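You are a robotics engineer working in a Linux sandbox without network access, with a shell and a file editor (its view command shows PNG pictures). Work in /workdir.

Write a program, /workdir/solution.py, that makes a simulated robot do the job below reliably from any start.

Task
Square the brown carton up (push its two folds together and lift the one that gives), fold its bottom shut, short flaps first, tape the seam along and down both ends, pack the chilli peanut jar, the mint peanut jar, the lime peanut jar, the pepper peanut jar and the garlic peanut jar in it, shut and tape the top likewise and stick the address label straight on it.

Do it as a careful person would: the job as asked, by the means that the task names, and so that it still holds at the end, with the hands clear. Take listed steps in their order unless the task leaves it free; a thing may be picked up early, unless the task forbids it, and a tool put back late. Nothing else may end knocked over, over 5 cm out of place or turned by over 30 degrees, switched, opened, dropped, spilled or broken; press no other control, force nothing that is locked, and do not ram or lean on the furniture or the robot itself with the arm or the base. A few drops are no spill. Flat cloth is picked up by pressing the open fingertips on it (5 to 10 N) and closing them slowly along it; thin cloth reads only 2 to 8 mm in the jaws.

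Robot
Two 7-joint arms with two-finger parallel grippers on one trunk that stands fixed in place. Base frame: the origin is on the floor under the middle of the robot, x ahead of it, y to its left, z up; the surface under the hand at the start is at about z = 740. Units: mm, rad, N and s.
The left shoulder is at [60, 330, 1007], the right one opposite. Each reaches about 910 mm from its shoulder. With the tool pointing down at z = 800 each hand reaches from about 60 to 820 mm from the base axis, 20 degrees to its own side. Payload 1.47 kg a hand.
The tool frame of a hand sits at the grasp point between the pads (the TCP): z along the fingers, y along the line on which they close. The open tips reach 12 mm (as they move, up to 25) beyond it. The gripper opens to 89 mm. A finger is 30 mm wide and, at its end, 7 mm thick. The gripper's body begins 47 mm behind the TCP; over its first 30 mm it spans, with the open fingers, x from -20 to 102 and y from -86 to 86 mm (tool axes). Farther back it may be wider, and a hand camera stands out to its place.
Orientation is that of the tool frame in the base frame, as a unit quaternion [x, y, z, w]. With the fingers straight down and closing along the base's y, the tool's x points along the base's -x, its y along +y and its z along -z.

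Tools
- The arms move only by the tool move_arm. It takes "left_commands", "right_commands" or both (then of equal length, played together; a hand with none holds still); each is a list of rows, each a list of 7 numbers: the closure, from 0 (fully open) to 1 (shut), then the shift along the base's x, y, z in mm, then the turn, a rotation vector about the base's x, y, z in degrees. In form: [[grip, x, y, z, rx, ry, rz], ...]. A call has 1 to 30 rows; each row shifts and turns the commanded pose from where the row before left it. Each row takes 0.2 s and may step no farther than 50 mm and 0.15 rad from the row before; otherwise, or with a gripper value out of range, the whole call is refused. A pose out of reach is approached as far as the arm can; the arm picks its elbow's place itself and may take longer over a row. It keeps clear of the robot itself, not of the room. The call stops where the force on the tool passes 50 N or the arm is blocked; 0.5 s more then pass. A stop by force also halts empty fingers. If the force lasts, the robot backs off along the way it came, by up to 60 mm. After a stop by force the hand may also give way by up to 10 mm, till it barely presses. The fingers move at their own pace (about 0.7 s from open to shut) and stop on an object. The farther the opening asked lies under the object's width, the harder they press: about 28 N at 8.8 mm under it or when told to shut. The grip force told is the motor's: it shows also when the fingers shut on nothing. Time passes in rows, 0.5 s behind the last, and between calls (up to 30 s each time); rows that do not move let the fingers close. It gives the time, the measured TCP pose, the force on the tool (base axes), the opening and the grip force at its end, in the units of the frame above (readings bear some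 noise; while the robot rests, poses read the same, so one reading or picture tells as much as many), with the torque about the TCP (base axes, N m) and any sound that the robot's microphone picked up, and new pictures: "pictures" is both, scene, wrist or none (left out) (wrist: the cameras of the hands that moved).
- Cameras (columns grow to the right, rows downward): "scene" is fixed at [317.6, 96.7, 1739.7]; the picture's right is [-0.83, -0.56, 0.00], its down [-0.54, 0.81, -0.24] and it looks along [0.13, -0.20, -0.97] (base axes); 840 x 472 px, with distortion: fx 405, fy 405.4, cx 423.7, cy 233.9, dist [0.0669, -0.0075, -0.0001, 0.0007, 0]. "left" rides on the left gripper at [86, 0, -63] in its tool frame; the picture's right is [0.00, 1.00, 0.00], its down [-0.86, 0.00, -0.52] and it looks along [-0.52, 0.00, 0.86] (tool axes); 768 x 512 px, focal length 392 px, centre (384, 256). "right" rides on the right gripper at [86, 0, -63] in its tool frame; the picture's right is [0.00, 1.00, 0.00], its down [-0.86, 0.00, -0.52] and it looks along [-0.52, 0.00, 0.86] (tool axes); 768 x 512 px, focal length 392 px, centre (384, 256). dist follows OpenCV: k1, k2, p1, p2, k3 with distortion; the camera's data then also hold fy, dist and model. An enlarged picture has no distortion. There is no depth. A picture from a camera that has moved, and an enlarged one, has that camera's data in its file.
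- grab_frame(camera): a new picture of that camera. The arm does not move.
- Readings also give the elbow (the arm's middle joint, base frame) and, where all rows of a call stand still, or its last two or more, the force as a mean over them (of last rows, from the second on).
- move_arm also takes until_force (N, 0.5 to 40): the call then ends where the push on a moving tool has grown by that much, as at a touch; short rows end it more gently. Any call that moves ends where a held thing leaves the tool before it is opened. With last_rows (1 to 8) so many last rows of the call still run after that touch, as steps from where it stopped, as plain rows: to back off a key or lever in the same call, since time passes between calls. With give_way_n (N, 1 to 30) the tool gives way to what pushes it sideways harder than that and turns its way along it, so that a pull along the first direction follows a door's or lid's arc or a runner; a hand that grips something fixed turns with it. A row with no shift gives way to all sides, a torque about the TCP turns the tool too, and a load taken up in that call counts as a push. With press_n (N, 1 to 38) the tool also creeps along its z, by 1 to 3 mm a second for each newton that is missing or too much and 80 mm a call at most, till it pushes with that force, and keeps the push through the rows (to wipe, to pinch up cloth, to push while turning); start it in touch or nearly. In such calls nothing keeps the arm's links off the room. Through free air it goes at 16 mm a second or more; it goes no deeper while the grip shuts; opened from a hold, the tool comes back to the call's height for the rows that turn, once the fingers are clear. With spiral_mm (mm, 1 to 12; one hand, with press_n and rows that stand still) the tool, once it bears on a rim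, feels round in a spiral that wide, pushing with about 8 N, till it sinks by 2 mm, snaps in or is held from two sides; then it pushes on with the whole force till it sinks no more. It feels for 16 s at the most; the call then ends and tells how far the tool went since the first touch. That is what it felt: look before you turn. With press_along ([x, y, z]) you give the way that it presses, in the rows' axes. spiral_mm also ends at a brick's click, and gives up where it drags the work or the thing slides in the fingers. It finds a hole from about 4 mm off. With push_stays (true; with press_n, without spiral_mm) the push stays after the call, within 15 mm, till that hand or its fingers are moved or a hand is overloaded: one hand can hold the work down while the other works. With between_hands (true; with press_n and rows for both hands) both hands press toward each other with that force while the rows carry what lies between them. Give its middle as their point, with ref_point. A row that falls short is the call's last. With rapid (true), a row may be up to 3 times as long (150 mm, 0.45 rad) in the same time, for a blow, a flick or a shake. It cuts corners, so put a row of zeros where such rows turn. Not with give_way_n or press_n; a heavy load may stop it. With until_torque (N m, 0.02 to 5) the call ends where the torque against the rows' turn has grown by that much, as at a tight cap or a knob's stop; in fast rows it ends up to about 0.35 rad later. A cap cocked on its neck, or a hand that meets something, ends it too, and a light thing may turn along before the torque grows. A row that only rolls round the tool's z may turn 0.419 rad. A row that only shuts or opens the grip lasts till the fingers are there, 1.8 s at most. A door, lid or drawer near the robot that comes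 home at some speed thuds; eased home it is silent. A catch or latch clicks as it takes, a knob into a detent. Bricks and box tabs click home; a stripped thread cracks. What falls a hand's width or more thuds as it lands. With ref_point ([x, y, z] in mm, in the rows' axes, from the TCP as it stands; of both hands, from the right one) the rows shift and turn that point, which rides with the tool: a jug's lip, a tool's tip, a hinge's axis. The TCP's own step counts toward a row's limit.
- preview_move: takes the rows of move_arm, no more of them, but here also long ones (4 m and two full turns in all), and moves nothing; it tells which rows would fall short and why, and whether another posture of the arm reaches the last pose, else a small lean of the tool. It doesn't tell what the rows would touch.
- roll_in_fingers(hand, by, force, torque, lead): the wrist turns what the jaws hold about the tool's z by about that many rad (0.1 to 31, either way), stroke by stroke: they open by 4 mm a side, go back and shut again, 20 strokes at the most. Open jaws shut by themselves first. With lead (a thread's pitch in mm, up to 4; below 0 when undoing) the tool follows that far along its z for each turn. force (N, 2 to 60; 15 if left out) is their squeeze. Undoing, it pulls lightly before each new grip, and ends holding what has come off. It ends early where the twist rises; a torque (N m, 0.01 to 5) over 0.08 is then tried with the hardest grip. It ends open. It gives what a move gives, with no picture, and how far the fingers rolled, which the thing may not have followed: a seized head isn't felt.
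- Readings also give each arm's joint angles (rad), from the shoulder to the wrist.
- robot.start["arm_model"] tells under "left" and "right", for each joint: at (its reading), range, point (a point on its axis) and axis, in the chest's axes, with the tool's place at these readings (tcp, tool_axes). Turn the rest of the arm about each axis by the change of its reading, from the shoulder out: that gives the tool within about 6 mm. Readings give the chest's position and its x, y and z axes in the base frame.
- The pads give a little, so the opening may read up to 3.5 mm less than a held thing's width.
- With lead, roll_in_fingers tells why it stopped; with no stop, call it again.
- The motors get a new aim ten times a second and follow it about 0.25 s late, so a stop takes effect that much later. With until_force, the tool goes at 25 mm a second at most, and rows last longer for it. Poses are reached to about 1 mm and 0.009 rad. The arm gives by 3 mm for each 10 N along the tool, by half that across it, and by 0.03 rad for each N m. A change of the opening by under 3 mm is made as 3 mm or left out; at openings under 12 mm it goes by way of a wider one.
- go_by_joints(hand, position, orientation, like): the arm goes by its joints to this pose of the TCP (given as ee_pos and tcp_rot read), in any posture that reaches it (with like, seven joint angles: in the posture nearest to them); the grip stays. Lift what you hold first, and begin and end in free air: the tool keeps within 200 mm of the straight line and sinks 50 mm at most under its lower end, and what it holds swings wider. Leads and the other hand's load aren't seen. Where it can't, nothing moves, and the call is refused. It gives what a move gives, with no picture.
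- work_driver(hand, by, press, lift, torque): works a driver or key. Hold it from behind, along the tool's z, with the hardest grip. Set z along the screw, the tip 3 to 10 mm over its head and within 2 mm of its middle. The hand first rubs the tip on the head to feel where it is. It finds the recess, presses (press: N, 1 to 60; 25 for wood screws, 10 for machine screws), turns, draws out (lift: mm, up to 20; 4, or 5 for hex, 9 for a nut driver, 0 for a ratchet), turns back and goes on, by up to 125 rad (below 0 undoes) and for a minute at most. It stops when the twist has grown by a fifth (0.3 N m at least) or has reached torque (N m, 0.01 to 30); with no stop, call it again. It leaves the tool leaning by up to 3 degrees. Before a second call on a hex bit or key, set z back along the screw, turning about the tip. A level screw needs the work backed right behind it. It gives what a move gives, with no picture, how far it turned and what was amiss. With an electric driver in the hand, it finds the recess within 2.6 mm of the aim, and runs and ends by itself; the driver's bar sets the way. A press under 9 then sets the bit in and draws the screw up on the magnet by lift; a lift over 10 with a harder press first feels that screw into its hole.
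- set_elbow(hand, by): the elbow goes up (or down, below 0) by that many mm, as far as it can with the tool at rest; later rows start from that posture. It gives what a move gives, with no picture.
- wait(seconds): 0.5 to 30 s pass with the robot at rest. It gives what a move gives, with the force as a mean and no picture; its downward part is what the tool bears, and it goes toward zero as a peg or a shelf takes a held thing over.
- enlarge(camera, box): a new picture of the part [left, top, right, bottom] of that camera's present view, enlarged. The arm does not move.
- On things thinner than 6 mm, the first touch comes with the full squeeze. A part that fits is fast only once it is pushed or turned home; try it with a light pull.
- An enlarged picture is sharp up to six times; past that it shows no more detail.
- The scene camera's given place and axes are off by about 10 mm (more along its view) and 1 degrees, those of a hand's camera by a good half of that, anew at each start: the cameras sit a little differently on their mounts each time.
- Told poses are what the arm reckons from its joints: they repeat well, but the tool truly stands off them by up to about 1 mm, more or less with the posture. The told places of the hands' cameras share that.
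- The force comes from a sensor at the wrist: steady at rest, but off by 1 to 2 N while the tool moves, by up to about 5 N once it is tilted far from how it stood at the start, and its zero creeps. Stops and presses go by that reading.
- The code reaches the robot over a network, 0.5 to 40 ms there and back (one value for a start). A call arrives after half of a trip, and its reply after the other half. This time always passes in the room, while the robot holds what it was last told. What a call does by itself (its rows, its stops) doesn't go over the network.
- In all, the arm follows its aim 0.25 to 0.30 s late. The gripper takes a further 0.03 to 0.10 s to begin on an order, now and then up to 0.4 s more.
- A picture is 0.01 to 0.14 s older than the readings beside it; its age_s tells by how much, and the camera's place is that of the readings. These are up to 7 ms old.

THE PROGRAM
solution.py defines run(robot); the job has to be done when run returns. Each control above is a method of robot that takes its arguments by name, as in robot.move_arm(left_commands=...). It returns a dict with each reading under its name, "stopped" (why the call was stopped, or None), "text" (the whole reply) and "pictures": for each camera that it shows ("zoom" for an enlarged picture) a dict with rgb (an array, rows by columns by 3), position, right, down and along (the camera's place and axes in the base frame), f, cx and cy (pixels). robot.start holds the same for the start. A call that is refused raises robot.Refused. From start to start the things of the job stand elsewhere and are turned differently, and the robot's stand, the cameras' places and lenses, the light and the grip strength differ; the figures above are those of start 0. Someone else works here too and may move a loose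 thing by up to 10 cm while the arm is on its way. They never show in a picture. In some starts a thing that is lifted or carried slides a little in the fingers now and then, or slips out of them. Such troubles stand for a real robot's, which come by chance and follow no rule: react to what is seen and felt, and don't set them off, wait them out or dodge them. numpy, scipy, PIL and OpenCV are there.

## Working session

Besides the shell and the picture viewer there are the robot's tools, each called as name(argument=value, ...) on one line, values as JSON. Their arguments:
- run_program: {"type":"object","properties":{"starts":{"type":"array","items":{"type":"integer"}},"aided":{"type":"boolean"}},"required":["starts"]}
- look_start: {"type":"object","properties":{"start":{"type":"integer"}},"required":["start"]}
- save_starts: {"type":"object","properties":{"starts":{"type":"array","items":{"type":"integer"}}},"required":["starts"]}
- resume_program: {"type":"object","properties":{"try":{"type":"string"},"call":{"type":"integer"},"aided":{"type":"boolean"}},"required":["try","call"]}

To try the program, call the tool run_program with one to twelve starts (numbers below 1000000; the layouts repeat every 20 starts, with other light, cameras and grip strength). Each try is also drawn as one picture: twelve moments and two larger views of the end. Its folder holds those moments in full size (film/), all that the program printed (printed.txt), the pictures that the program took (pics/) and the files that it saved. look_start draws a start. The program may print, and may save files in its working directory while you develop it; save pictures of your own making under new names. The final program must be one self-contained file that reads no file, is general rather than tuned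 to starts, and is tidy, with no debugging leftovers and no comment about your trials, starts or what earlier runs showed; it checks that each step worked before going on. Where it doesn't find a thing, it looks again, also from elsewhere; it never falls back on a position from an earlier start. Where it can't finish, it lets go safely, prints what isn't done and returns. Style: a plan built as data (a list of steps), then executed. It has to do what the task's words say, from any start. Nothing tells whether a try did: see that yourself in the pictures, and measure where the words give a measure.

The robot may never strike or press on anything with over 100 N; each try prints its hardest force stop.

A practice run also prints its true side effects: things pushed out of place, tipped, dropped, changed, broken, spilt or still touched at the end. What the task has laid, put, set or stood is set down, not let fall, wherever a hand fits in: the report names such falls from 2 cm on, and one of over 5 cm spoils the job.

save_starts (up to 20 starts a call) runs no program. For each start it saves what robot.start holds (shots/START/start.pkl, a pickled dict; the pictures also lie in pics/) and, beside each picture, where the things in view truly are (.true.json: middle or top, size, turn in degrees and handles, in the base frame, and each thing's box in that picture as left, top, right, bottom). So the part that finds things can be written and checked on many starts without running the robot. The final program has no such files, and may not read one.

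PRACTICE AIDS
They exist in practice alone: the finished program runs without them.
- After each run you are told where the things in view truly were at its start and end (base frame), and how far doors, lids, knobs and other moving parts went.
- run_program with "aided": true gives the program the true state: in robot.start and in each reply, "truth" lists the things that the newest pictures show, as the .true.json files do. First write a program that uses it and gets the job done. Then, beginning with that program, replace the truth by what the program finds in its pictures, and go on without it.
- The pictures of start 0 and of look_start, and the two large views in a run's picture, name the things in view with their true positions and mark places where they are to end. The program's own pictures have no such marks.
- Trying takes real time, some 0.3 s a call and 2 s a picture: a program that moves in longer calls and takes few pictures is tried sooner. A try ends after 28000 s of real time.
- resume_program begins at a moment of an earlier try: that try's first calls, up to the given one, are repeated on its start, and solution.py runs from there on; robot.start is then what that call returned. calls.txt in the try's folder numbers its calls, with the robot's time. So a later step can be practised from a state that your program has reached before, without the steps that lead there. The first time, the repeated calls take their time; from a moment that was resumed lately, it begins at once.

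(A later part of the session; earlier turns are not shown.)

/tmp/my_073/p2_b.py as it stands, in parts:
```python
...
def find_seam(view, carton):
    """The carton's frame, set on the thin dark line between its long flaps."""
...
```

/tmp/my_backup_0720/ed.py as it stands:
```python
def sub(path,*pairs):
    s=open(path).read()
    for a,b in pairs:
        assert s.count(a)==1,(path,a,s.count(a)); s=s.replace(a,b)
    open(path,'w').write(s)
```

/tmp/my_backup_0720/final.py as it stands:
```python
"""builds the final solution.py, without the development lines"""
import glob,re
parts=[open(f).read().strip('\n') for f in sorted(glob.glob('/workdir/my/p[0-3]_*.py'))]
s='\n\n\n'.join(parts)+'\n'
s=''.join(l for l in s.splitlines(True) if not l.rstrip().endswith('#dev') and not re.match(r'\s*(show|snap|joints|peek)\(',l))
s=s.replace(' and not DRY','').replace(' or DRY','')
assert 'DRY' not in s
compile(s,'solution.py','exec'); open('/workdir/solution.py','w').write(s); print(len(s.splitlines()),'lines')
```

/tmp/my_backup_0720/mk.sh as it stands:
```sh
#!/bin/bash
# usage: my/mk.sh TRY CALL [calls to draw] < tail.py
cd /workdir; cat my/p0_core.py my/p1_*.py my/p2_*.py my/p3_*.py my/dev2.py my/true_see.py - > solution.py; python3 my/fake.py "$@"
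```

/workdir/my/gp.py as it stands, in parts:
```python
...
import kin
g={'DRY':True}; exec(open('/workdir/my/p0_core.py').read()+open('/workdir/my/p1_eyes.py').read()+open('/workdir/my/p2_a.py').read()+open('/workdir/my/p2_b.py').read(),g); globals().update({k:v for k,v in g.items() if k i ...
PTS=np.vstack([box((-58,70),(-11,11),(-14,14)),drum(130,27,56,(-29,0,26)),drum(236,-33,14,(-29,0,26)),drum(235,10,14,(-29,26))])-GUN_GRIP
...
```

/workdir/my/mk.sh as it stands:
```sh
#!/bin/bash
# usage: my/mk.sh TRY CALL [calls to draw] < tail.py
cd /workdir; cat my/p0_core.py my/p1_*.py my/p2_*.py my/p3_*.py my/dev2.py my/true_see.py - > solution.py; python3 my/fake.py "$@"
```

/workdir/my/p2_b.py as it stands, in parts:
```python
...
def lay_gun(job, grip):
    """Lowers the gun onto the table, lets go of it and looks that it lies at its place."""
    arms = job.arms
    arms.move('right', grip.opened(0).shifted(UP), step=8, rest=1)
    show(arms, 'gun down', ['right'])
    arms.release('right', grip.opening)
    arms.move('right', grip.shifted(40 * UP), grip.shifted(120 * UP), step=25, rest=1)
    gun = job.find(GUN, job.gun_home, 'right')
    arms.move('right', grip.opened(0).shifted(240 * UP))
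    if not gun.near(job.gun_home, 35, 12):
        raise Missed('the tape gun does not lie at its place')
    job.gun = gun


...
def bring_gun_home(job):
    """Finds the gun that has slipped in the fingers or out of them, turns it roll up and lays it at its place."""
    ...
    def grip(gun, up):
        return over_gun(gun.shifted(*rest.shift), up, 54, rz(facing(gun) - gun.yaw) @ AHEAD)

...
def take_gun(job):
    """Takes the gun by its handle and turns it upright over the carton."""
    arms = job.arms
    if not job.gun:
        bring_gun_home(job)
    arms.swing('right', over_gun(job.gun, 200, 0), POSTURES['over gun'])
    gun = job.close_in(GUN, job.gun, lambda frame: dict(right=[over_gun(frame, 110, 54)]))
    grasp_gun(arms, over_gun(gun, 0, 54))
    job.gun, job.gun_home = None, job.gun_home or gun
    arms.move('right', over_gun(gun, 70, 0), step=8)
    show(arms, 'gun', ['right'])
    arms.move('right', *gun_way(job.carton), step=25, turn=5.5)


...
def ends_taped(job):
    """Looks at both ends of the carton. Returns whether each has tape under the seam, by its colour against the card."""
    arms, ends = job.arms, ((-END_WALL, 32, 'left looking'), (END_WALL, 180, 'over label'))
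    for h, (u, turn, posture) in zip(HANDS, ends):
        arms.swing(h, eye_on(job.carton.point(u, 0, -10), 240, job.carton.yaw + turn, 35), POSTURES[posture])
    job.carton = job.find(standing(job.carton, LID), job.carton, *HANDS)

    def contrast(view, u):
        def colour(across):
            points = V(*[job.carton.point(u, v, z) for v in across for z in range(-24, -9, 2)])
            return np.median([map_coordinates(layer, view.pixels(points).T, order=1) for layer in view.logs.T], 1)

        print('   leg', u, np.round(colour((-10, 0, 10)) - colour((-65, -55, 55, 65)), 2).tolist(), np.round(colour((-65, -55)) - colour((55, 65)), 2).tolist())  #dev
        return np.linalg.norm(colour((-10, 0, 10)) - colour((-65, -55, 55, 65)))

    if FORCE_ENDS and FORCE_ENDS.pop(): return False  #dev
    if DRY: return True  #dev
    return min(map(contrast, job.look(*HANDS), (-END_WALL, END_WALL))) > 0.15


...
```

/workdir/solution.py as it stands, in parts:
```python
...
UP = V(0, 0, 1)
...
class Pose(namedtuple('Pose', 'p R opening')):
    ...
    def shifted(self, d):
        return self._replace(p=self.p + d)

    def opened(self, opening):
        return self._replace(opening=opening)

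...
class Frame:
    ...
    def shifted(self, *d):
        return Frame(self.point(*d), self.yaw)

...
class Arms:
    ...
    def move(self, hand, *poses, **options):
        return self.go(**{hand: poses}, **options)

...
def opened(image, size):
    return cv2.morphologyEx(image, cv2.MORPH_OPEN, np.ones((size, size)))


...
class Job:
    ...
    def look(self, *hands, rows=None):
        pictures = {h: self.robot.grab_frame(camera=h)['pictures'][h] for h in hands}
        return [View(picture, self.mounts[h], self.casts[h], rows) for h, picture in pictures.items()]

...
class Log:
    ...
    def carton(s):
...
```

```bash
cd /workdir && cp -r my /tmp/my_backup_1015 && python3 - <<'EOF'
exec(open('/workdir/my/ed.py').read())
sub('my/p2_b.py',
 ("arms.move('right', grip.opened(0).shifted(UP), step=8, rest=1)","arms.move('right', grip.opened(0).shifted(UP), step=5, rest=1, until_force=12)"),
 ("""    if not job.gun:
        bring_gun_home(job)
""","""    if not job.gun:
        bring_gun_home(job)
        job.carton = find_seam(*job.look('left'), job.carton, 20, 12) or job.carton
"""),
 ('"""Looks at both ends of the carton. Returns whether each has tape under the seam, by its colour against the card."""','"""Returns whether both ends of the carton have tape under the seam, told by its colour against the card."""'))
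EOF
my/mk.sh 15 0 < /dev/null | grep -v "link 8"; python3 my/final.py; awk 'length>120{print FILENAME": "FNR}' solution.py; grep -n "FORCE_\|dev\|show(\|snap(" solution.py; python3 -m pyflakes solution.py 2>&1 | head; grep -n "print" solution.py
```

```text
call 1 swing left: wall 6
call 33: pair -12.0 links (7, 8) row 11
call 35: pair -10.0 links (7, 8) row 0
call 36: pair -9.0 links (7, 8) row 0
call 37: pair -8.0 links (7, 8) row 0
call 38: pair -7.0 links (7, 8) row 0
call 39: pair -6.0 links (7, 8) row 0
call 40: pair -4.0 links (7, 8) row 0
call 41: pair -6.0 links (8, 8) row 0
call 42: pair -7.0 links (8, 8) row 0
call 43: pair 18.0 links (8, 8) row 0
call 87: pair 6.0 links (8, 8) row 8
call 88: pair 23.0 links (8, 8) row 0
call 165 swing left: sink 8
call 199 swing left: line -5
call 200 swing right: sink 17
call 334: pair 6.0 links (8, 8) row 8
call 335: pair 23.0 links (8, 8) row 0
call 395: right self 12.55 row 12
call 396: right self 4.56 row 5
call 397: right self 6.38 row 0
call 398: right self 13.88 row 2
call 412 swing left: sink 10
dry ok 464 calls 739 s {'left': array([-0. , -0. ,  0.4,  2.6, -0.9, -0.4,  2.2]), 'right': array([ 0.2, -0. ,  0.1,  2. , -0. ,  1.2,  1. ])}
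1703 lines
python3.13: No module named pyflakes
1239:        print('The strip does not lie in one piece along the seam.')
1251:        print('Trying again: %s.' % trouble)
1276:    print('The tape does not reach down both ends.')
1666:            print('Trying again: %s.' % trouble)
1699:            print('Stopped: %s.' % trouble)
1701:            print('Not done: %s.' % '; '.join(later.goal for later in PLAN[k:]))
1703:    print('The carton is packed, taped and labelled.')
```

run_program(starts=[110,111,112,113,114,115,120,122,125,128])

```text
start 110: the program ran to its end; ended at 1016 s after 546 calls; force stops 0; side effects: none; picture: runs/107_start110/film.png
truly, at the start (base frame, mm): brown carton middle [477.0, -149.0, 742.0], turned -65.0 degrees; chilli peanut jar middle [372.0, 175.0, 788.0], turned -103.0 degrees; brown carton inside top [436.0, -168.0, 838.0], turned -65.0 degrees; mint peanut jar middle [411.0, 80.0, 788.0], turned -94.0 degrees; lime peanut jar middle [464.0, 168.0, 788.0], turned -85.0 degrees; pepper peanut jar middle [503.0, 73.0, 788.0], turned -103.0 degrees; garlic peanut jar middle [555.0, 161.0, 788.0], turned -94.0 degrees; address label middle [694.0, 107.0, 815.0], turned -114.0 degrees; jar board middle [460.0, 122.0, 745.0], turned -94.0 degrees; brown carton left bottom flap middle [382.0, -170.0, 749.0], turned to 0.0 degrees (shut 90.0, open 0.0); brown carton front bottom flap middle [387.0, -190.0, 742.0], turned to 0.0 degrees (shut 90.0, open 0.0); brown carton left wall middle [469.0, -131.0, 749.0], turned to 2.0 degrees (shut 90.0, open 0.0); brown carton left top flap middle [555.0, -91.0, 749.0], turned to 0.0 degrees (shut 90.0, open 0.0); brown carton front top flap middle [567.0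, -107.0, 742.0], turned to 0.0 degrees (shut 90.0, open 0.0); brown carton back bottom flap middle [467.0, -363.0, 752.0], turned to 0.0 degrees (shut 90.0, open 0.0); brown carton back wall middle [556.0, -321.0, 752.0], turned to 178.0 degrees (shut 90.0, open 0.0)
truly, at the end (base frame, mm): brown carton middle [449.0, -218.0, 792.0], turned 136.0 degrees; address label middle [483.0, -178.0, 845.0], turned -134.0 degrees; brown carton front top flap middle [483.0, -183.0, 843.0], turned to 90.1 degrees (shut 90.0, open 0.0); brown carton left top flap middle [563.0, -194.0, 839.0], turned to 89.9 degrees (shut 90.0, open 0.0); brown carton back top flap middle [545.0, -109.0, 843.0], turned to 90.2 degrees (shut 90.0, open 0.0); brown carton right top flap middle [465.0, -97.0, 839.0], turned to 89.9 degrees (shut 90.0, open 0.0); brown carton right wall middle [429.0, -65.0, 792.0], turned to 88.1 degrees (shut 90.0, open 0.0); brown carton left wall middle [599.0, -226.0, 792.0], turned to 88.1 degrees (shut 90.0, open 0.0); brown carton back wall middle [578.0, -74.0, 792.0], turned to 91.9 degrees (shut 90.0, open 0.0); jar board middle [460.0, 122.0, 745.0], turned -94.0 degrees; label feeder middle [718.0, 97.0, 777.0], turned -114.0 degrees; leaflet middle [831.0, -231.0, 873.0], turned -85.0 degrees; red tape gun middle [501.0, -549.0, 769.0], turned -7.0 degrees
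truly, parts that move: brown carton left bottom flap turns from 90 (shut) to 0 (open) degrees: 0 at the start, -0.1 to 90 on the way, 89.8 at the end; brown carton front bottom flap turns from 90 (shut) to 0 (open) degrees: 0 at the start, -3.9 to 90.3 on the way, 90 at the end; brown carton left wall turns from 90 (shut) to 0 (open) degrees: 2 at the start, 2 to 128.2 on the way, 88.1 at the end; brown carton left top flap turns from 90 (shut) to 0 (open) degrees: 0 at the start, -0.5 to 91.6 on the way, 89.9 at the end; brown carton front top flap turns from 90 (shut) to 0 (open) degrees: 0 at the start, 0 to 90.3 on the way, 90.1 at the end; brown carton back bottom flap turns from 90 (shut) to 0 (open) degrees: 0 at the start, -3.5 to 90.3 on the way, 90 at the end; brown carton back wall turns from 90 (shut) to 0 (open) degrees: 178 at the start, 51.8 to 178 on the way, 91.9 at the end; brown carton back top flap turns from 90 (shut) to 0 (open) degrees: 0 at the start, 0 to 90.3 on the way, 90.2 at the end
Trying again: the pepper jar has slipped out of the fingers.
Trying again: the tape gun has slipped out of the fingers.
The carton is packed, taped and labelled.

start 111: the program ran to its end; ended at 1045 s after 548 calls; force stops 0; side effects: none; picture: runs/107_start111/film.png
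truly, at the start (base frame, mm): brown carton middle [483.0, -135.0, 742.0], turned -77.0 degrees; chilli peanut jar middle [364.0, 183.0, 788.0], turned -106.0 degrees; brown carton inside top [439.0, -145.0, 838.0], turned -77.0 degrees; mint peanut jar middle [399.0, 86.0, 788.0], turned -97.0 degrees; lime peanut jar middle [456.0, 172.0, 788.0], turned -88.0 degrees; pepper peanut jar middle [490.0, 75.0, 788.0], turned -106.0 degrees; garlic peanut jar middle [547.0, 160.0, 788.0], turned -97.0 degrees; address label middle [702.0, 68.0, 815.0], turned -87.0 degrees; brown carton left bottom flap middle [386.0, -137.0, 749.0], turned to 0.0 degrees (shut 90.0, open 0.0); brown carton front bottom flap middle [387.0, -157.0, 742.0], turned to 0.0 degrees (shut 90.0, open 0.0); brown carton left wall middle [479.0, -116.0, 749.0], turned to 2.0 degrees (shut 90.0, open 0.0); brown carton back bottom flap middle [428.0, -342.0, 752.0], turned to 0.0 degrees (shut 90.0, open 0.0); brown carton back wall middle [525.0, -321.0, 752.0], turned to 178.0 degrees (shut 90.0, open 0.0); brown carton left top flap middle [571.0, -95.0, 749.0], turned to 0.0 degrees (shut 90.0, open 0.0); jar board middle [450.0, 126.0, 745.0], turned -97.0 degrees; brown carton front top flap middle [579.0, -114.0, 742.0], turned to 0.0 degrees (shut 90.0, open 0.0)
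truly, at the end (base frame, mm): brown carton middle [443.0, -224.0, 792.0], turned 136.0 degrees; address label middle [478.0, -184.0, 845.0], turned -134.0 degrees; brown carton front top flap middle [477.0, -189.0, 843.0], turned to 90.1 degrees (shut 90.0, open 0.0); brown carton left top flap middle [557.0, -201.0, 839.0], turned to 89.9 degrees (shut 90.0, open 0.0); brown carton back top flap middle [540.0, -115.0, 843.0], turned to 90.1 degrees (shut 90.0, open 0.0); brown carton right top flap middle [460.0, -103.0, 839.0], turned to 89.9 degrees (shut 90.0, open 0.0); brown carton right wall middle [424.0, -71.0, 792.0], turned to 88.0 degrees (shut 90.0, open 0.0); brown carton left wall middle [592.0, -233.0, 792.0], turned to 88.0 degrees (shut 90.0, open 0.0); brown carton back wall middle [573.0, -80.0, 792.0], turned to 92.0 degrees (shut 90.0, open 0.0); jar board middle [450.0, 126.0, 745.0], turned -97.0 degrees; label feeder middle [728.0, 69.0, 777.0], turned -87.0 degrees; red tape gun middle [479.0, -538.0, 769.0], turned 1.0 degrees; leaflet middle [885.0, -243.0, 873.0], turned -93.0 degrees
truly, parts that move: brown carton left bottom flap turns from 90 (shut) to 0 (open) degrees: 0 at the start, -0.3 to 90 on the way, 89.8 at the end; brown carton front bottom flap turns from 90 (shut) to 0 (open) degrees: 0 at the start, -7.1 to 90.3 on the way, 90 at the end; brown carton left wall turns from 90 (shut) to 0 (open) degrees: 2 at the start, 2 to 127.7 on the way, 88 at the end; brown carton back bottom flap turns from 90 (shut) to 0 (open) degrees: 0 at the start, -6.6 to 90.3 on the way, 90 at the end; brown carton back wall turns from 90 (shut) to 0 (open) degrees: 178 at the start, 52.3 to 178 on the way, 92 at the end; brown carton left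 top flap turns from 90 (shut) to 0 (open) degrees: 0 at the start, -0.2 to 91 on the way, 89.9 at the end; brown carton front top flap turns from 90 (shut) to 0 (open) degrees: 0 at the start, -1 to 90.3 on the way, 90.1 at the end; brown carton back top flap turns from 90 (shut) to 0 (open) degrees: 0 at the start, 0 to 90.3 on the way, 90.1 at the end
Trying again: the chilli jar has slipped out of the fingers.
Trying again: the mint jar is not between the fingers.
Trying again: the mint jar has slipped out of the fingers.
Trying again: the tape gun has slipped out of the fingers.
Trying again: the tape gun has slipped out of the fingers.
The carton is packed, taped and labelled.

start 112: the program ran to its end; ended at 819 s after 448 calls; force stops 0; side effects: none; picture: runs/107_start112/film.png
truly, at the start (base frame, mm): brown carton middle [493.0, -118.0, 742.0], turned -90.0 degrees; chilli peanut jar middle [362.0, 178.0, 788.0], turned -101.0 degrees; brown carton inside top [448.0, -118.0, 838.0], turned -90.0 degrees; mint peanut jar middle [404.0, 84.0, 788.0], turned -92.0 degrees; lime peanut jar middle [454.0, 174.0, 788.0], turned -83.0 degrees; pepper peanut jar middle [496.0, 80.0, 788.0], turned -101.0 degrees; garlic peanut jar middle [546.0, 170.0, 788.0], turned -92.0 degrees; address label middle [699.0, 108.0, 815.0], turned -58.0 degrees; jar board middle [452.0, 128.0, 745.0], turned -92.0 degrees; brown carton left bottom flap middle [398.0, -98.0, 749.0], turned to 0.0 degrees (shut 90.0, open 0.0); brown carton front bottom flap middle [394.0, -118.0, 742.0], turned to 0.0 degrees (shut 90.0, open 0.0); brown carton left wall middle [493.0, -98.0, 749.0], turned to 2.0 degrees (shut 90.0, open 0.0); brown carton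 back bottom flap middle [394.0, -308.0, 752.0], turned to 0.0 degrees (shut 90.0, open 0.0); brown carton left top flap middle [588.0, -98.0, 749.0], turned to 0.0 degrees (shut 90.0, open 0.0); brown carton front top flap middle [591.0, -118.0, 742.0], turned to 0.0 degrees (shut 90.0, open 0.0); brown carton back wall middle [493.0, -308.0, 752.0], turned to 178.0 degrees (shut 90.0, open 0.0)
truly, at the end (base frame, mm): brown carton middle [446.0, -220.0, 792.0], turned 136.0 degrees; address label middle [480.0, -179.0, 845.0], turned -133.0 degrees; brown carton front top flap middle [480.0, -185.0, 843.0], turned to 90.2 degrees (shut 90.0, open 0.0); brown carton left top flap middle [560.0, -196.0, 839.0], turned to 89.9 degrees (shut 90.0, open 0.0); brown carton back top flap middle [542.0, -110.0, 843.0], turned to 90.2 degrees (shut 90.0, open 0.0); brown carton right top flap middle [462.0, -99.0, 839.0], turned to 89.9 degrees (shut 90.0, open 0.0); brown carton right wall middle [426.0, -67.0, 792.0], turned to 88.0 degrees (shut 90.0, open 0.0); brown carton left wall middle [596.0, -228.0, 792.0], turned to 88.0 degrees (shut 90.0, open 0.0); brown carton back wall middle [575.0, -75.0, 792.0], turned to 92.0 degrees (shut 90.0, open 0.0); jar board middle [452.0, 128.0, 745.0], turned -92.0 degrees; label feeder middle [721.0, 122.0, 777.0], turned -58.0 degrees; leaflet middle [836.0, -256.0, 873.0], turned -95.0 degrees; red tape gun middle [479.0, -528.0, 769.0], turned -6.0 degrees
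truly, parts that move: brown carton left bottom flap turns from 90 (shut) to 0 (open) degrees: 0 at the start, 0 to 90 on the way, 89.8 at the end; brown carton front bottom flap turns from 90 (shut) to 0 (open) degrees: 0 at the start, -10.7 to 90.3 on the way, 90 at the end; brown carton left wall turns from 90 (shut) to 0 (open) degrees: 2 at the start, 2 to 127.9 on the way, 88 at the end; brown carton back bottom flap turns from 90 (shut) to 0 (open) degrees: 0 at the start, -10.7 to 90.3 on the way, 90 at the end; brown carton left top flap turns from 90 (shut) to 0 (open) degrees: 0 at the start, -0.4 to 91 on the way, 89.9 at the end; brown carton front top flap turns from 90 (shut) to 0 (open) degrees: 0 at the start, -1 to 90.3 on the way, 90.2 at the end; brown carton back wall turns from 90 (shut) to 0 (open) degrees: 178 at the start, 52.1 to 178 on the way, 92 at the end; brown carton back top flap turns from 90 (shut) to 0 (open) degrees: 0 at the start, 0 to 90.3 on the way, 90.2 at the end
The carton is packed, taped and labelled.

start 113: the program ran to its end; ended at 808 s after 437 calls; force stops 0; side effects: none; picture: runs/107_start113/film.png
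truly, at the start (base frame, mm): brown carton middle [463.0, -138.0, 742.0], turned -101.0 degrees; chilli peanut jar middle [377.0, 159.0, 788.0], turned -96.0 degrees; brown carton inside top [419.0, -130.0, 838.0], turned -101.0 degrees; mint peanut jar middle [428.0, 70.0, 788.0], turned -87.0 degrees; lime peanut jar middle [469.0, 164.0, 788.0], turned -78.0 degrees; pepper peanut jar middle [520.0, 75.0, 788.0], turned -96.0 degrees; garlic peanut jar middle [561.0, 169.0, 788.0], turned -87.0 degrees; address label middle [669.0, 78.0, 815.0], turned -81.0 degrees; jar board middle [471.0, 118.0, 745.0], turned -87.0 degrees; brown carton left bottom flap middle [373.0, -100.0, 749.0], turned to 0.0 degrees (shut 90.0, open 0.0); brown carton front bottom flap middle [366.0, -119.0, 742.0], turned to 0.0 degrees (shut 90.0, open 0.0); brown carton left wall middle [466.0, -118.0, 749.0], turned to 2.0 degrees (shut 90.0, open 0.0); brown carton back bottom flap middle [330.0, -306.0, 752.0], turned to 0.0 degrees (shut 90.0, open 0.0); brown carton back wall middle [427.0, -325.0, 752.0], turned to 178.0 degrees (shut 90.0, open 0.0); brown carton left top flap middle [560.0, -136.0, 749.0], turned to 0.0 degrees (shut 90.0, open 0.0); label feeder middle [694.0, 83.0, 777.0], turned -81.0 degrees
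truly, at the end (base frame, mm): brown carton middle [448.0, -223.0, 792.0], turned 137.0 degrees; address label middle [481.0, -182.0, 845.0], turned -133.0 degrees; brown carton front top flap middle [480.0, -188.0, 843.0], turned to 90.2 degrees (shut 90.0, open 0.0); brown carton left top flap middle [561.0, -197.0, 839.0], turned to 89.9 degrees (shut 90.0, open 0.0); brown carton back top flap middle [542.0, -112.0, 843.0], turned to 90.2 degrees (shut 90.0, open 0.0); brown carton right top flap middle [462.0, -102.0, 839.0], turned to 89.9 degrees (shut 90.0, open 0.0); brown carton right wall middle [425.0, -70.0, 792.0], turned to 88.0 degrees (shut 90.0, open 0.0); brown carton left wall middle [597.0, -229.0, 792.0], turned to 88.0 degrees (shut 90.0, open 0.0); brown carton back wall middle [574.0, -76.0, 792.0], turned to 92.0 degrees (shut 90.0, open 0.0); jar board middle [471.0, 118.0, 745.0], turned -87.0 degrees; label feeder middle [694.0, 83.0, 777.0], turned -81.0 degrees; leaflet middle [829.0, -255.0, 873.0], turned -98.0 degrees; red tape gun middle [460.0, -518.0, 769.0], turned 0.0 degrees
truly, parts that move: brown carton left bottom flap turns from 90 (shut) to 0 (open) degrees: 0 at the start, -0.6 to 90 on the way, 89.8 at the end; brown carton front bottom flap turns from 90 (shut) to 0 (open) degrees: 0 at the start, -8.4 to 90.3 on the way, 90 at the end; brown carton left wall turns from 90 (shut) to 0 (open) degrees: 2 at the start, 2 to 128.3 on the way, 88 at the end; brown carton back bottom flap turns from 90 (shut) to 0 (open) degrees: 0 at the start, -8.5 to 90.3 on the way, 90 at the end; brown carton back wall turns from 90 (shut) to 0 (open) degrees: 178 at the start, 51.7 to 178 on the way, 92 at the end; brown carton left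 top flap turns from 90 (shut) to 0 (open) degrees: 0 at the start, -0.1 to 90.7 on the way, 89.9 at the end; brown carton front top flap turns from 90 (shut) to 0 (open) degrees: 0 at the start, -1.3 to 90.3 on the way, 90.2 at the end; brown carton back top flap turns from 90 (shut) to 0 (open) degrees: 0 at the start, 0 to 90.3 on the way, 90.2 at the end
The carton is packed, taped and labelled.

start 114: the program ran to its end; ended at 817 s after 437 calls; force stops 0; side effects: none; picture: runs/107_start114/film.png
truly, at the start (base frame, mm): brown carton middle [452.0, -151.0, 742.0], turned -76.0 degrees; chilli peanut jar middle [343.0, 166.0, 788.0], turned -99.0 degrees; brown carton inside top [409.0, -161.0, 838.0], turned -76.0 degrees; mint peanut jar middle [389.0, 74.0, 788.0], turned -90.0 degrees; lime peanut jar middle [435.0, 166.0, 788.0], turned -81.0 degrees; pepper peanut jar middle [481.0, 74.0, 788.0], turned -99.0 degrees; garlic peanut jar middle [527.0, 166.0, 788.0], turned -90.0 degrees; address label middle [695.0, 72.0, 815.0], turned -90.0 degrees; brown carton left bottom flap middle [355.0, -153.0, 749.0], turned to 0.0 degrees (shut 90.0, open 0.0); brown carton front bottom flap middle [356.0, -174.0, 742.0], turned to 0.0 degrees (shut 90.0, open 0.0); brown carton left wall middle [448.0, -131.0, 749.0], turned to 2.0 degrees (shut 90.0, open 0.0); jar board middle [435.0, 120.0, 745.0], turned -90.0 degrees; brown carton left top flap middle [540.0, -109.0, 749.0], turned to 0.0 degrees (shut 90.0, open 0.0); brown carton front top flap middle [549.0, -128.0, 742.0], turned to 0.0 degrees (shut 90.0, open 0.0); brown carton back bottom flap middle [401.0, -358.0, 752.0], turned to 0.0 degrees (shut 90.0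, open 0.0); brown carton back wall middle [497.0, -335.0, 752.0], turned to 178.0 degrees (shut 90.0, open 0.0)
truly, at the end (base frame, mm): brown carton middle [449.0, -217.0, 792.0], turned 136.0 degrees; address label middle [482.0, -177.0, 845.0], turned -135.0 degrees; brown carton front top flap middle [482.0, -182.0, 843.0], turned to 90.1 degrees (shut 90.0, open 0.0); brown carton left top flap middle [562.0, -194.0, 839.0], turned to 89.9 degrees (shut 90.0, open 0.0); brown carton back top flap middle [545.0, -108.0, 843.0], turned to 90.1 degrees (shut 90.0, open 0.0); brown carton right top flap middle [465.0, -96.0, 839.0], turned to 89.9 degrees (shut 90.0, open 0.0); brown carton right wall middle [430.0, -64.0, 792.0], turned to 88.0 degrees (shut 90.0, open 0.0); brown carton left wall middle [598.0, -226.0, 792.0], turned to 88.0 degrees (shut 90.0, open 0.0); brown carton back wall middle [579.0, -73.0, 792.0], turned to 92.0 degrees (shut 90.0, open 0.0); jar board middle [435.0, 120.0, 745.0], turned -90.0 degrees; label feeder middle [721.0, 72.0, 777.0], turned -90.0 degrees; leaflet middle [856.0, -216.0, 873.0], turned -90.0 degrees; red tape gun middle [478.0, -540.0, 769.0], turned 0.0 degrees
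truly, parts that move: brown carton left bottom flap turns from 90 (shut) to 0 (open) degrees: 0 at the start, 0 to 90 on the way, 89.8 at the end; brown carton front bottom flap turns from 90 (shut) to 0 (open) degrees: 0 at the start, -4.7 to 90.3 on the way, 90 at the end; brown carton left wall turns from 90 (shut) to 0 (open) degrees: 2 at the start, 2 to 128 on the way, 88 at the end; brown carton left top flap turns from 90 (shut) to 0 (open) degrees: 0 at the start, -0.4 to 91.3 on the way, 89.9 at the end; brown carton front top flap turns from 90 (shut) to 0 (open) degrees: 0 at the start, 0 to 90.3 on the way, 90.1 at the end; brown carton back bottom flap turns from 90 (shut) to 0 (open) degrees: 0 at the start, -4.4 to 90.3 on the way, 90 at the end; brown carton back wall turns from 90 (shut) to 0 (open) degrees: 178 at the start, 52 to 178 on the way, 92 at the end; brown carton back top flap turns from 90 (shut) to 0 (open) degrees: 0 at the start, 0 to 90.3 on the way, 90.1 at the end
The carton is packed, taped and labelled.

start 115: the program ran to its end; ended at 813 s after 447 calls; force stops 0; side effects: none; picture: runs/107_start115/film.png
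truly, at the start (base frame, mm): brown carton middle [475.0, -125.0, 742.0], turned -90.0 degrees; chilli peanut jar middle [373.0, 166.0, 788.0], turned -99.0 degrees; brown carton inside top [430.0, -125.0, 838.0], turned -90.0 degrees; mint peanut jar middle [419.0, 74.0, 788.0], turned -90.0 degrees; lime peanut jar middle [465.0, 166.0, 788.0], turned -81.0 degrees; pepper peanut jar middle [511.0, 74.0, 788.0], turned -99.0 degrees; garlic peanut jar middle [557.0, 166.0, 788.0], turned -90.0 degrees; address label middle [669.0, 85.0, 815.0], turned -90.0 degrees; brown carton left wall middle [475.0, -105.0, 749.0], turned to 2.0 degrees (shut 90.0, open 0.0); brown carton left bottom flap middle [380.0, -105.0, 749.0], turned to 0.0 degrees (shut 90.0, open 0.0); brown carton front bottom flap middle [376.0, -125.0, 742.0], turned to 0.0 degrees (shut 90.0, open 0.0); brown carton left top flap middle [570.0, -105.0, 749.0], turned to 0.0 degrees (shut 90.0, open 0.0); brown carton back wall middle [475.0, -315.0, 752.0], turned to 178.0 degrees (shut 90.0, open 0.0); brown carton back bottom flap middle [376.0, -315.0, 752.0], turned to 0.0 degrees (shut 90.0, open 0.0); brown carton front top flap middle [574.0, -125.0, 742.0], turned to 0.0 degrees (shut 90.0, open 0.0); jar board middle [465.0, 120.0, 745.0], turned -90.0 degrees
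truly, at the end (base frame, mm): brown carton middle [444.0, -225.0, 792.0], turned 136.0 degrees; address label middle [476.0, -184.0, 845.0], turned -134.0 degrees; brown carton front top flap middle [477.0, -190.0, 843.0], turned to 90.1 degrees (shut 90.0, open 0.0); brown carton left top flap middle [557.0, -201.0, 839.0], turned to 89.9 degrees (shut 90.0, open 0.0); brown carton back top flap middle [540.0, -115.0, 843.0], turned to 90.1 degrees (shut 90.0, open 0.0); brown carton right top flap middle [460.0, -104.0, 839.0], turned to 89.9 degrees (shut 90.0, open 0.0); brown carton right wall middle [424.0, -72.0, 792.0], turned to 88.0 degrees (shut 90.0, open 0.0); brown carton left wall middle [593.0, -233.0, 792.0], turned to 88.0 degrees (shut 90.0, open 0.0); brown carton back wall middle [573.0, -80.0, 792.0], turned to 92.0 degrees (shut 90.0, open 0.0); jar board middle [465.0, 120.0, 745.0], turned -90.0 degrees; label feeder middle [695.0, 85.0, 777.0], turned -90.0 degrees; leaflet middle [845.0, -220.0, 873.0], turned -90.0 degrees; red tape gun middle [504.0, -536.0, 769.0], turned 0.0 degrees
truly, parts that move: brown carton left wall turns from 90 (shut) to 0 (open) degrees: 2 at the start, 2 to 128.2 on the way, 88 at the end; brown carton left bottom flap turns from 90 (shut) to 0 (open) degrees: 0 at the start, -0.4 to 90 on the way, 89.8 at the end; brown carton front bottom flap turns from 90 (shut) to 0 (open) degrees: 0 at the start, -9.1 to 90.3 on the way, 90 at the end; brown carton left top flap turns from 90 (shut) to 0 (open) degrees: 0 at the start, -0.4 to 90.6 on the way, 89.9 at the end; brown carton back wall turns from 90 (shut) to 0 (open) degrees: 178 at the start, 51.8 to 178 on the way, 92 at the end; brown carton back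 bottom flap turns from 90 (shut) to 0 (open) degrees: 0 at the start, -9.1 to 90.3 on the way, 90 at the end; brown carton front top flap turns from 90 (shut) to 0 (open) degrees: 0 at the start, -1.3 to 90.3 on the way, 90.1 at the end; brown carton back top flap turns from 90 (shut) to 0 (open) degrees: 0 at the start, 0 to 90.3 on the way, 90.1 at the end
The carton is packed, taped and labelled.

start 120: the program ran to its end; ended at 812 s after 437 calls; force stops 0; side effects: none; picture: runs/107_start120/film.png
truly, at the start (base frame, mm): brown carton middle [465.0, -140.0, 742.0], turned -89.0 degrees; chilli peanut jar middle [385.0, 168.0, 788.0], turned -102.0 degrees; brown carton inside top [421.0, -140.0, 838.0], turned -89.0 degrees; mint peanut jar middle [426.0, 73.0, 788.0], turned -93.0 degrees; lime peanut jar middle [477.0, 163.0, 788.0], turned -84.0 degrees; pepper peanut jar middle [518.0, 69.0, 788.0], turned -102.0 degrees; garlic peanut jar middle [568.0, 158.0, 788.0], turned -93.0 degrees; address label middle [688.0, 84.0, 815.0], turned -83.0 degrees; jar board middle [474.0, 117.0, 745.0], turned -93.0 degrees; brown carton left bottom flap middle [370.0, -121.0, 749.0], turned to 0.0 degrees (shut 90.0, open 0.0); brown carton front bottom flap middle [366.0, -141.0, 742.0], turned to 0.0 degrees (shut 90.0, open 0.0); brown carton left wall middle [465.0, -120.0, 749.0], turned to 2.0 degrees (shut 90.0, open 0.0); brown carton left top flap middle [560.0, -118.0, 749.0], turned to 0.0 degrees (shut 90.0, open 0.0); brown carton front top flap middle [564.0, -139.0, 742.0], turned to 0.0 degrees (shut 90.0, open 0.0); brown carton back bottom flap middle [369.0, -331.0, 752.0], turned to 0.0 degrees (shut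 90.0, open 0.0); label feeder middle [714.0, 87.0, 777.0], turned -83.0 degrees
truly, at the end (base frame, mm): brown carton middle [449.0, -220.0, 792.0], turned 137.0 degrees; address label middle [482.0, -179.0, 845.0], turned -133.0 degrees; brown carton front top flap middle [482.0, -185.0, 843.0], turned to 90.1 degrees (shut 90.0, open 0.0); brown carton left top flap middle [562.0, -195.0, 839.0], turned to 89.9 degrees (shut 90.0, open 0.0); brown carton back top flap middle [544.0, -109.0, 843.0], turned to 90.1 degrees (shut 90.0, open 0.0); brown carton right top flap middle [463.0, -99.0, 839.0], turned to 89.9 degrees (shut 90.0, open 0.0); brown carton right wall middle [427.0, -67.0, 792.0], turned to 88.1 degrees (shut 90.0, open 0.0); brown carton left wall middle [599.0, -226.0, 792.0], turned to 88.1 degrees (shut 90.0, open 0.0); brown carton back wall middle [576.0, -74.0, 792.0], turned to 91.9 degrees (shut 90.0, open 0.0); jar board middle [474.0, 117.0, 745.0], turned -93.0 degrees; label feeder middle [714.0, 87.0, 777.0], turned -83.0 degrees; leaflet middle [836.0, -247.0, 873.0], turned -99.0 degrees; red tape gun middle [482.0, -516.0, 769.0], turned -11.0 degrees
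truly, parts that move: brown carton left bottom flap turns from 90 (shut) to 0 (open) degrees: 0 at the start, 0 to 90 on the way, 89.8 at the end; brown carton front bottom flap turns from 90 (shut) to 0 (open) degrees: 0 at the start, -4.9 to 90.3 on the way, 90 at the end; brown carton left wall turns from 90 (shut) to 0 (open) degrees: 2 at the start, 2 to 128.2 on the way, 88.1 at the end; brown carton left top flap turns from 90 (shut) to 0 (open) degrees: 0 at the start, -0.3 to 90.9 on the way, 89.9 at the end; brown carton front top flap turns from 90 (shut) to 0 (open) degrees: 0 at the start, -0.1 to 90.3 on the way, 90.1 at the end; brown carton back bottom flap turns from 90 (shut) to 0 (open) degrees: 0 at the start, -4.4 to 90.3 on the way, 90 at the end; brown carton back wall turns from 90 (shut) to 0 (open) degrees: 178 at the start, 51.8 to 178 on the way, 91.9 at the end; brown carton back top flap turns from 90 (shut) to 0 (open) degrees: 0 at the start, 0 to 90.3 on the way, 90.1 at the end
The carton is packed, taped and labelled.

start 122: the program ran to its end; ended at 801 s after 441 calls; force stops 0; side effects: none; picture: runs/107_start122/film.png
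truly, at the start (base frame, mm): brown carton middle [467.0, -127.0, 742.0], turned -84.0 degrees; chilli peanut jar middle [382.0, 170.0, 788.0], turned -105.0 degrees; brown carton inside top [422.0, -132.0, 838.0], turned -84.0 degrees; mint peanut jar middle [418.0, 74.0, 788.0], turned -96.0 degrees; lime peanut jar middle [473.0, 161.0, 788.0], turned -87.0 degrees; pepper peanut jar middle [509.0, 64.0, 788.0], turned -105.0 degrees; garlic peanut jar middle [565.0, 151.0, 788.0], turned -96.0 degrees; address label middle [697.0, 82.0, 815.0], turned -84.0 degrees; brown carton left wall middle [464.0, -107.0, 749.0], turned to 2.0 degrees (shut 90.0, open 0.0); brown carton left bottom flap middle [370.0, -118.0, 749.0], turned to 0.0 degrees (shut 90.0, open 0.0); brown carton front bottom flap middle [368.0, -138.0, 742.0], turned to 0.0 degrees (shut 90.0, open 0.0); brown carton left top flap middle [559.0, -97.0, 749.0], turned to 0.0 degrees (shut 90.0, open 0.0); brown carton front top flap middle [565.0, -117.0, 742.0], turned to 0.0 degrees (shut 90.0, open 0.0); brown carton back wall middle [487.0, -316.0, 752.0], turned to 178.0 degrees (shut 90.0, open 0.0); brown carton back bottom flap middle [389.0, -327.0, 752.0], turned to 0.0 degrees (shut 90.0, open 0.0); jar board middle [468.0, 115.0, 745.0], turned -96.0 degrees
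truly, at the end (base frame, mm): brown carton middle [447.0, -221.0, 792.0], turned 138.0 degrees; address label middle [479.0, -181.0, 845.0], turned -133.0 degrees; brown carton front top flap middle [480.0, -186.0, 843.0], turned to 90.1 degrees (shut 90.0, open 0.0); brown carton left top flap middle [560.0, -195.0, 839.0], turned to 89.9 degrees (shut 90.0, open 0.0); brown carton back top flap middle [541.0, -110.0, 843.0], turned to 90.1 degrees (shut 90.0, open 0.0); brown carton right top flap middle [460.0, -100.0, 839.0], turned to 89.9 degrees (shut 90.0, open 0.0); brown carton right wall middle [424.0, -69.0, 792.0], turned to 88.1 degrees (shut 90.0, open 0.0); brown carton left wall middle [596.0, -226.0, 792.0], turned to 88.1 degrees (shut 90.0, open 0.0); brown carton back wall middle [573.0, -74.0, 792.0], turned to 91.9 degrees (shut 90.0, open 0.0); jar board middle [468.0, 115.0, 745.0], turned -96.0 degrees; label feeder middle [723.0, 84.0, 777.0], turned -84.0 degrees; leaflet middle [840.0, -219.0, 873.0], turned -90.0 degrees; red tape gun middle [499.0, -506.0, 769.0], turned 13.0 degrees
truly, parts that move: brown carton left wall turns from 90 (shut) to 0 (open) degrees: 2 at the start, 2 to 128.3 on the way, 88.1 at the end; brown carton left bottom flap turns from 90 (shut) to 0 (open) degrees: 0 at the start, -0.2 to 90 on the way, 89.8 at the end; brown carton front bottom flap turns from 90 (shut) to 0 (open) degrees: 0 at the start, -5.7 to 90.3 on the way, 90 at the end; brown carton left top flap turns from 90 (shut) to 0 (open) degrees: 0 at the start, -0.7 to 91.1 on the way, 89.9 at the end; brown carton front top flap turns from 90 (shut) to 0 (open) degrees: 0 at the start, -0.6 to 90.3 on the way, 90.1 at the end; brown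 carton back wall turns from 90 (shut) to 0 (open) degrees: 178 at the start, 51.7 to 178 on the way, 91.9 at the end; brown carton back bottom flap turns from 90 (shut) to 0 (open) degrees: 0 at the start, -5.3 to 90.3 on the way, 90 at the end; brown carton back top flap turns from 90 (shut) to 0 (open) degrees: 0 at the start, 0 to 90.3 on the way, 90.1 at the end
The carton is packed, taped and labelled.

start 125: the program ran to its end; ended at 818 s after 447 calls; force stops 0; side effects: none; picture: runs/107_start125/film.png
truly, at the start (base frame, mm): brown carton middle [506.0, -149.0, 742.0], turned -85.0 degrees; chilli peanut jar middle [363.0, 168.0, 788.0], turned -98.0 degrees; brown carton inside top [462.0, -153.0, 838.0], turned -85.0 degrees; mint peanut jar middle [411.0, 77.0, 788.0], turned -89.0 degrees; lime peanut jar middle [455.0, 171.0, 788.0], turned -80.0 degrees; pepper peanut jar middle [503.0, 80.0, 788.0], turned -98.0 degrees; garlic peanut jar middle [547.0, 173.0, 788.0], turned -89.0 degrees; address label middle [696.0, 90.0, 815.0], turned -98.0 degrees; brown carton left bottom flap middle [410.0, -137.0, 749.0], turned to 0.0 degrees (shut 90.0, open 0.0); brown carton front bottom flap middle [408.0, -158.0, 742.0], turned to 0.0 degrees (shut 90.0, open 0.0); brown carton left wall middle [505.0, -129.0, 749.0], turned to 2.0 degrees (shut 90.0, open 0.0); jar board middle [456.0, 125.0, 745.0], turned -89.0 degrees; brown carton left top flap middle [599.0, -121.0, 749.0], turned to 0.0 degrees (shut 90.0, open 0.0); brown carton back bottom flap middle [424.0, -347.0, 752.0], turned to 0.0 degrees (shut 90.0, open 0.0); brown carton front top flap middle [605.0, -141.0, 742.0], turned to 0.0 degrees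 (shut 90.0, open 0.0)
truly, at the end (base frame, mm): brown carton middle [448.0, -221.0, 792.0], turned 137.0 degrees; address label middle [480.0, -181.0, 845.0], turned -133.0 degrees; brown carton front top flap middle [481.0, -186.0, 843.0], turned to 90.1 degrees (shut 90.0, open 0.0); brown carton left top flap middle [561.0, -196.0, 839.0], turned to 89.9 degrees (shut 90.0, open 0.0); brown carton back top flap middle [543.0, -110.0, 843.0], turned to 90.1 degrees (shut 90.0, open 0.0); brown carton right top flap middle [463.0, -100.0, 839.0], turned to 89.9 degrees (shut 90.0, open 0.0); brown carton right wall middle [426.0, -68.0, 792.0], turned to 88.0 degrees (shut 90.0, open 0.0); brown carton left wall middle [598.0, -227.0, 792.0], turned to 88.0 degrees (shut 90.0, open 0.0); brown carton back wall middle [576.0, -75.0, 792.0], turned to 92.0 degrees (shut 90.0, open 0.0); jar board middle [456.0, 125.0, 745.0], turned -89.0 degrees; label feeder middle [722.0, 86.0, 777.0], turned -98.0 degrees; leaflet middle [826.0, -260.0, 873.0], turned -101.0 degrees; red tape gun middle [463.0, -529.0, 769.0], turned 5.0 degrees
truly, parts that move: brown carton left bottom flap turns from 90 (shut) to 0 (open) degrees: 0 at the start, -0.5 to 90 on the way, 89.8 at the end; brown carton front bottom flap turns from 90 (shut) to 0 (open) degrees: 0 at the start, -12.8 to 90.3 on the way, 90 at the end; brown carton left wall turns from 90 (shut) to 0 (open) degrees: 2 at the start, 2 to 128.3 on the way, 88 at the end; brown carton left top flap turns from 90 (shut) to 0 (open) degrees: 0 at the start, -0.2 to 90.6 on the way, 89.9 at the end; brown carton back bottom flap turns from 90 (shut) to 0 (open) degrees: 0 at the start, -13 to 90.3 on the way,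 90 at the end; brown carton front top flap turns from 90 (shut) to 0 (open) degrees: 0 at the start, -0.7 to 90.3 on the way, 90.1 at the end; brown carton back wall turns from 90 (shut) to 0 (open) degrees: 178 at the start, 51.7 to 178 on the way, 92 at the end; brown carton back top flap turns from 90 (shut) to 0 (open) degrees: 0 at the start, 0 to 90.3 on the way, 90.1 at the end
The carton is packed, taped and labelled.

start 128: the program ran to its end; ended at 869 s after 460 calls; force stops 0; side effects: none; picture: runs/107_start128/film.png
truly, at the start (base frame, mm): brown carton middle [444.0, -131.0, 742.0], turned -84.0 degrees; chilli peanut jar middle [347.0, 170.0, 788.0], turned -102.0 degrees; brown carton inside top [399.0, -135.0, 838.0], turned -84.0 degrees; mint peanut jar middle [389.0, 76.0, 788.0], turned -93.0 degrees; lime peanut jar middle [439.0, 166.0, 788.0], turned -84.0 degrees; pepper peanut jar middle [481.0, 72.0, 788.0], turned -102.0 degrees; garlic peanut jar middle [531.0, 162.0, 788.0], turned -93.0 degrees; address label middle [673.0, 81.0, 815.0], turned -96.0 degrees; brown carton left wall middle [442.0, -111.0, 749.0], turned to 2.0 degrees (shut 90.0, open 0.0); brown carton left bottom flap middle [347.0, -120.0, 749.0], turned to 0.0 degrees (shut 90.0, open 0.0); brown carton front bottom flap middle [345.0, -141.0, 742.0], turned to 0.0 degrees (shut 90.0, open 0.0); brown carton left top flap middle [536.0, -102.0, 749.0], turned to 0.0 degrees (shut 90.0, open 0.0); brown carton front top flap middle [542.0, -122.0, 742.0], turned to 0.0 degrees (shut 90.0, open 0.0); brown carton back wall middle [462.0, -320.0, 752.0], turned to 178.0 degrees (shut 90.0, open 0.0); jar board middle [437.0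, 120.0, 745.0], turned -93.0 degrees; brown carton back bottom flap middle [364.0, -330.0, 752.0], turned to 0.0 degrees (shut 90.0, open 0.0)
truly, at the end (base frame, mm): brown carton middle [444.0, -224.0, 792.0], turned 137.0 degrees; address label middle [478.0, -183.0, 845.0], turned -133.0 degrees; brown carton front top flap middle [477.0, -189.0, 843.0], turned to 90.1 degrees (shut 90.0, open 0.0); brown carton left top flap middle [557.0, -200.0, 839.0], turned to 89.9 degrees (shut 90.0, open 0.0); brown carton back top flap middle [539.0, -114.0, 843.0], turned to 90.2 degrees (shut 90.0, open 0.0); brown carton right top flap middle [459.0, -103.0, 839.0], turned to 89.9 degrees (shut 90.0, open 0.0); brown carton right wall middle [423.0, -71.0, 792.0], turned to 88.0 degrees (shut 90.0, open 0.0); brown carton left wall middle [593.0, -232.0, 792.0], turned to 88.0 degrees (shut 90.0, open 0.0); brown carton back wall middle [572.0, -79.0, 792.0], turned to 92.0 degrees (shut 90.0, open 0.0); jar board middle [437.0, 120.0, 745.0], turned -93.0 degrees; label feeder middle [699.0, 78.0, 777.0], turned -96.0 degrees; red tape gun middle [501.0, -509.0, 769.0], turned 7.0 degrees; leaflet middle [882.0, -241.0, 873.0], turned -88.0 degrees
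truly, parts that move: brown carton left wall turns from 90 (shut) to 0 (open) degrees: 2 at the start, 2 to 128.4 on the way, 88 at the end; brown carton left bottom flap turns from 90 (shut) to 0 (open) degrees: 0 at the start, -0.2 to 90 on the way, 89.8 at the end; brown carton front bottom flap turns from 90 (shut) to 0 (open) degrees: 0 at the start, -5.1 to 90.3 on the way, 90 at the end; brown carton left top flap turns from 90 (shut) to 0 (open) degrees: 0 at the start, -0.5 to 90.8 on the way, 89.9 at the end; brown carton front top flap turns from 90 (shut) to 0 (open) degrees: 0 at the start, -0.1 to 90.3 on the way, 90.1 at the end; brown carton back wall turns from 90 (shut) to 0 (open) degrees: 178 at the start, 51.6 to 178 on the way, 92 at the end; brown carton back bottom flap turns from 90 (shut) to 0 (open) degrees: 0 at the start, -4.5 to 90.3 on the way, 90 at the end; brown carton back top flap turns from 90 (shut) to 0 (open) degrees: 0 at the start, 0 to 90.3 on the way, 90.2 at the end
Trying again: the tape gun has slipped out of the fingers.
The carton is packed, taped and labelled.
```

```bash
cd /workdir && cp solution.py /tmp/solution_107.py && cp solution.py my/solution_107.txt && cat my/m.py && ls runs/107_start110 && ls runs/107_start110/pics | grep png | wc -l && ls runs/107_start112/pics | grep png | tr '\n' ' ' && ls runs/107_start112/film
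```

```text
import sys,cv2,numpy as np
cols,w=int(sys.argv[1]),int(sys.argv[2]); ims=[]
for f in sys.argv[3:]:
    im=cv2.imread(f); im=cv2.resize(im,(w,w*2//3),interpolation=cv2.INTER_AREA); cv2.putText(im,f.replace('runs/','').replace('pics/','')[:-4],(4,14),0,0.45,(0,255,255),1); ims.append(im)
while len(ims)%cols: ims.append(ims[0]*0)
cv2.imwrite('my/a.png',np.vstack([np.hstack(ims[i:i+cols]) for i in range(0,len(ims),cols)]))
calls.txt
film
film.png
pics
printed.txt
solution.py
102
000_left.png 000_right.png 000_scene.png 003_left.png 003_right.png 004_left.png 004_right.png 006_left.png 006_right.png 007_left.png 007_right.png 008_left.png 008_right.png 017_left.png 018_right.png 019_left.png 020_right.png 093_left.png 094_right.png 101_left.png 102_right.png 123_left.png 128_right.png 138_left.png 176_left.png 188_right.png 192_left.png 193_right.png 194_left.png 195_right.png 201_left.png 202_right.png 218_left.png 219_right.png 236_left.png 237_right.png 243_left.png 244_right.png 252_left.png 253_left.png 259_left.png 260_right.png 269_left.png 273_left.png 274_left.png 280_left.png 281_right.png 290_left.png 294_left.png 295_left.png 302_left.png 303_right.png 311_left.png 316_left.png 317_left.png 323_left.png 324_right.png 333_left.png 337_left.png 342_left.png 343_left.png 349_left.png 350_right.png 359_left.png 364_left.png 365_right.png 372_left.png 373_right.png 391_left.png 395_right.png 405_left.png 435_left.png 446_right.png 450_left.png 451_right.png 452_left.png 453_right.png 460_right.png 466_right.png 469_right.png 470_right.png 473_right.png 500_right.png 00_0s.png
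01_47s.png
02_73s.png
03_106s.png
04_149s.png
05_187s.png
06_266s.png
07_332s.png
08_461s.png
09_635s.png
10_708s.png
11_819s.png
```

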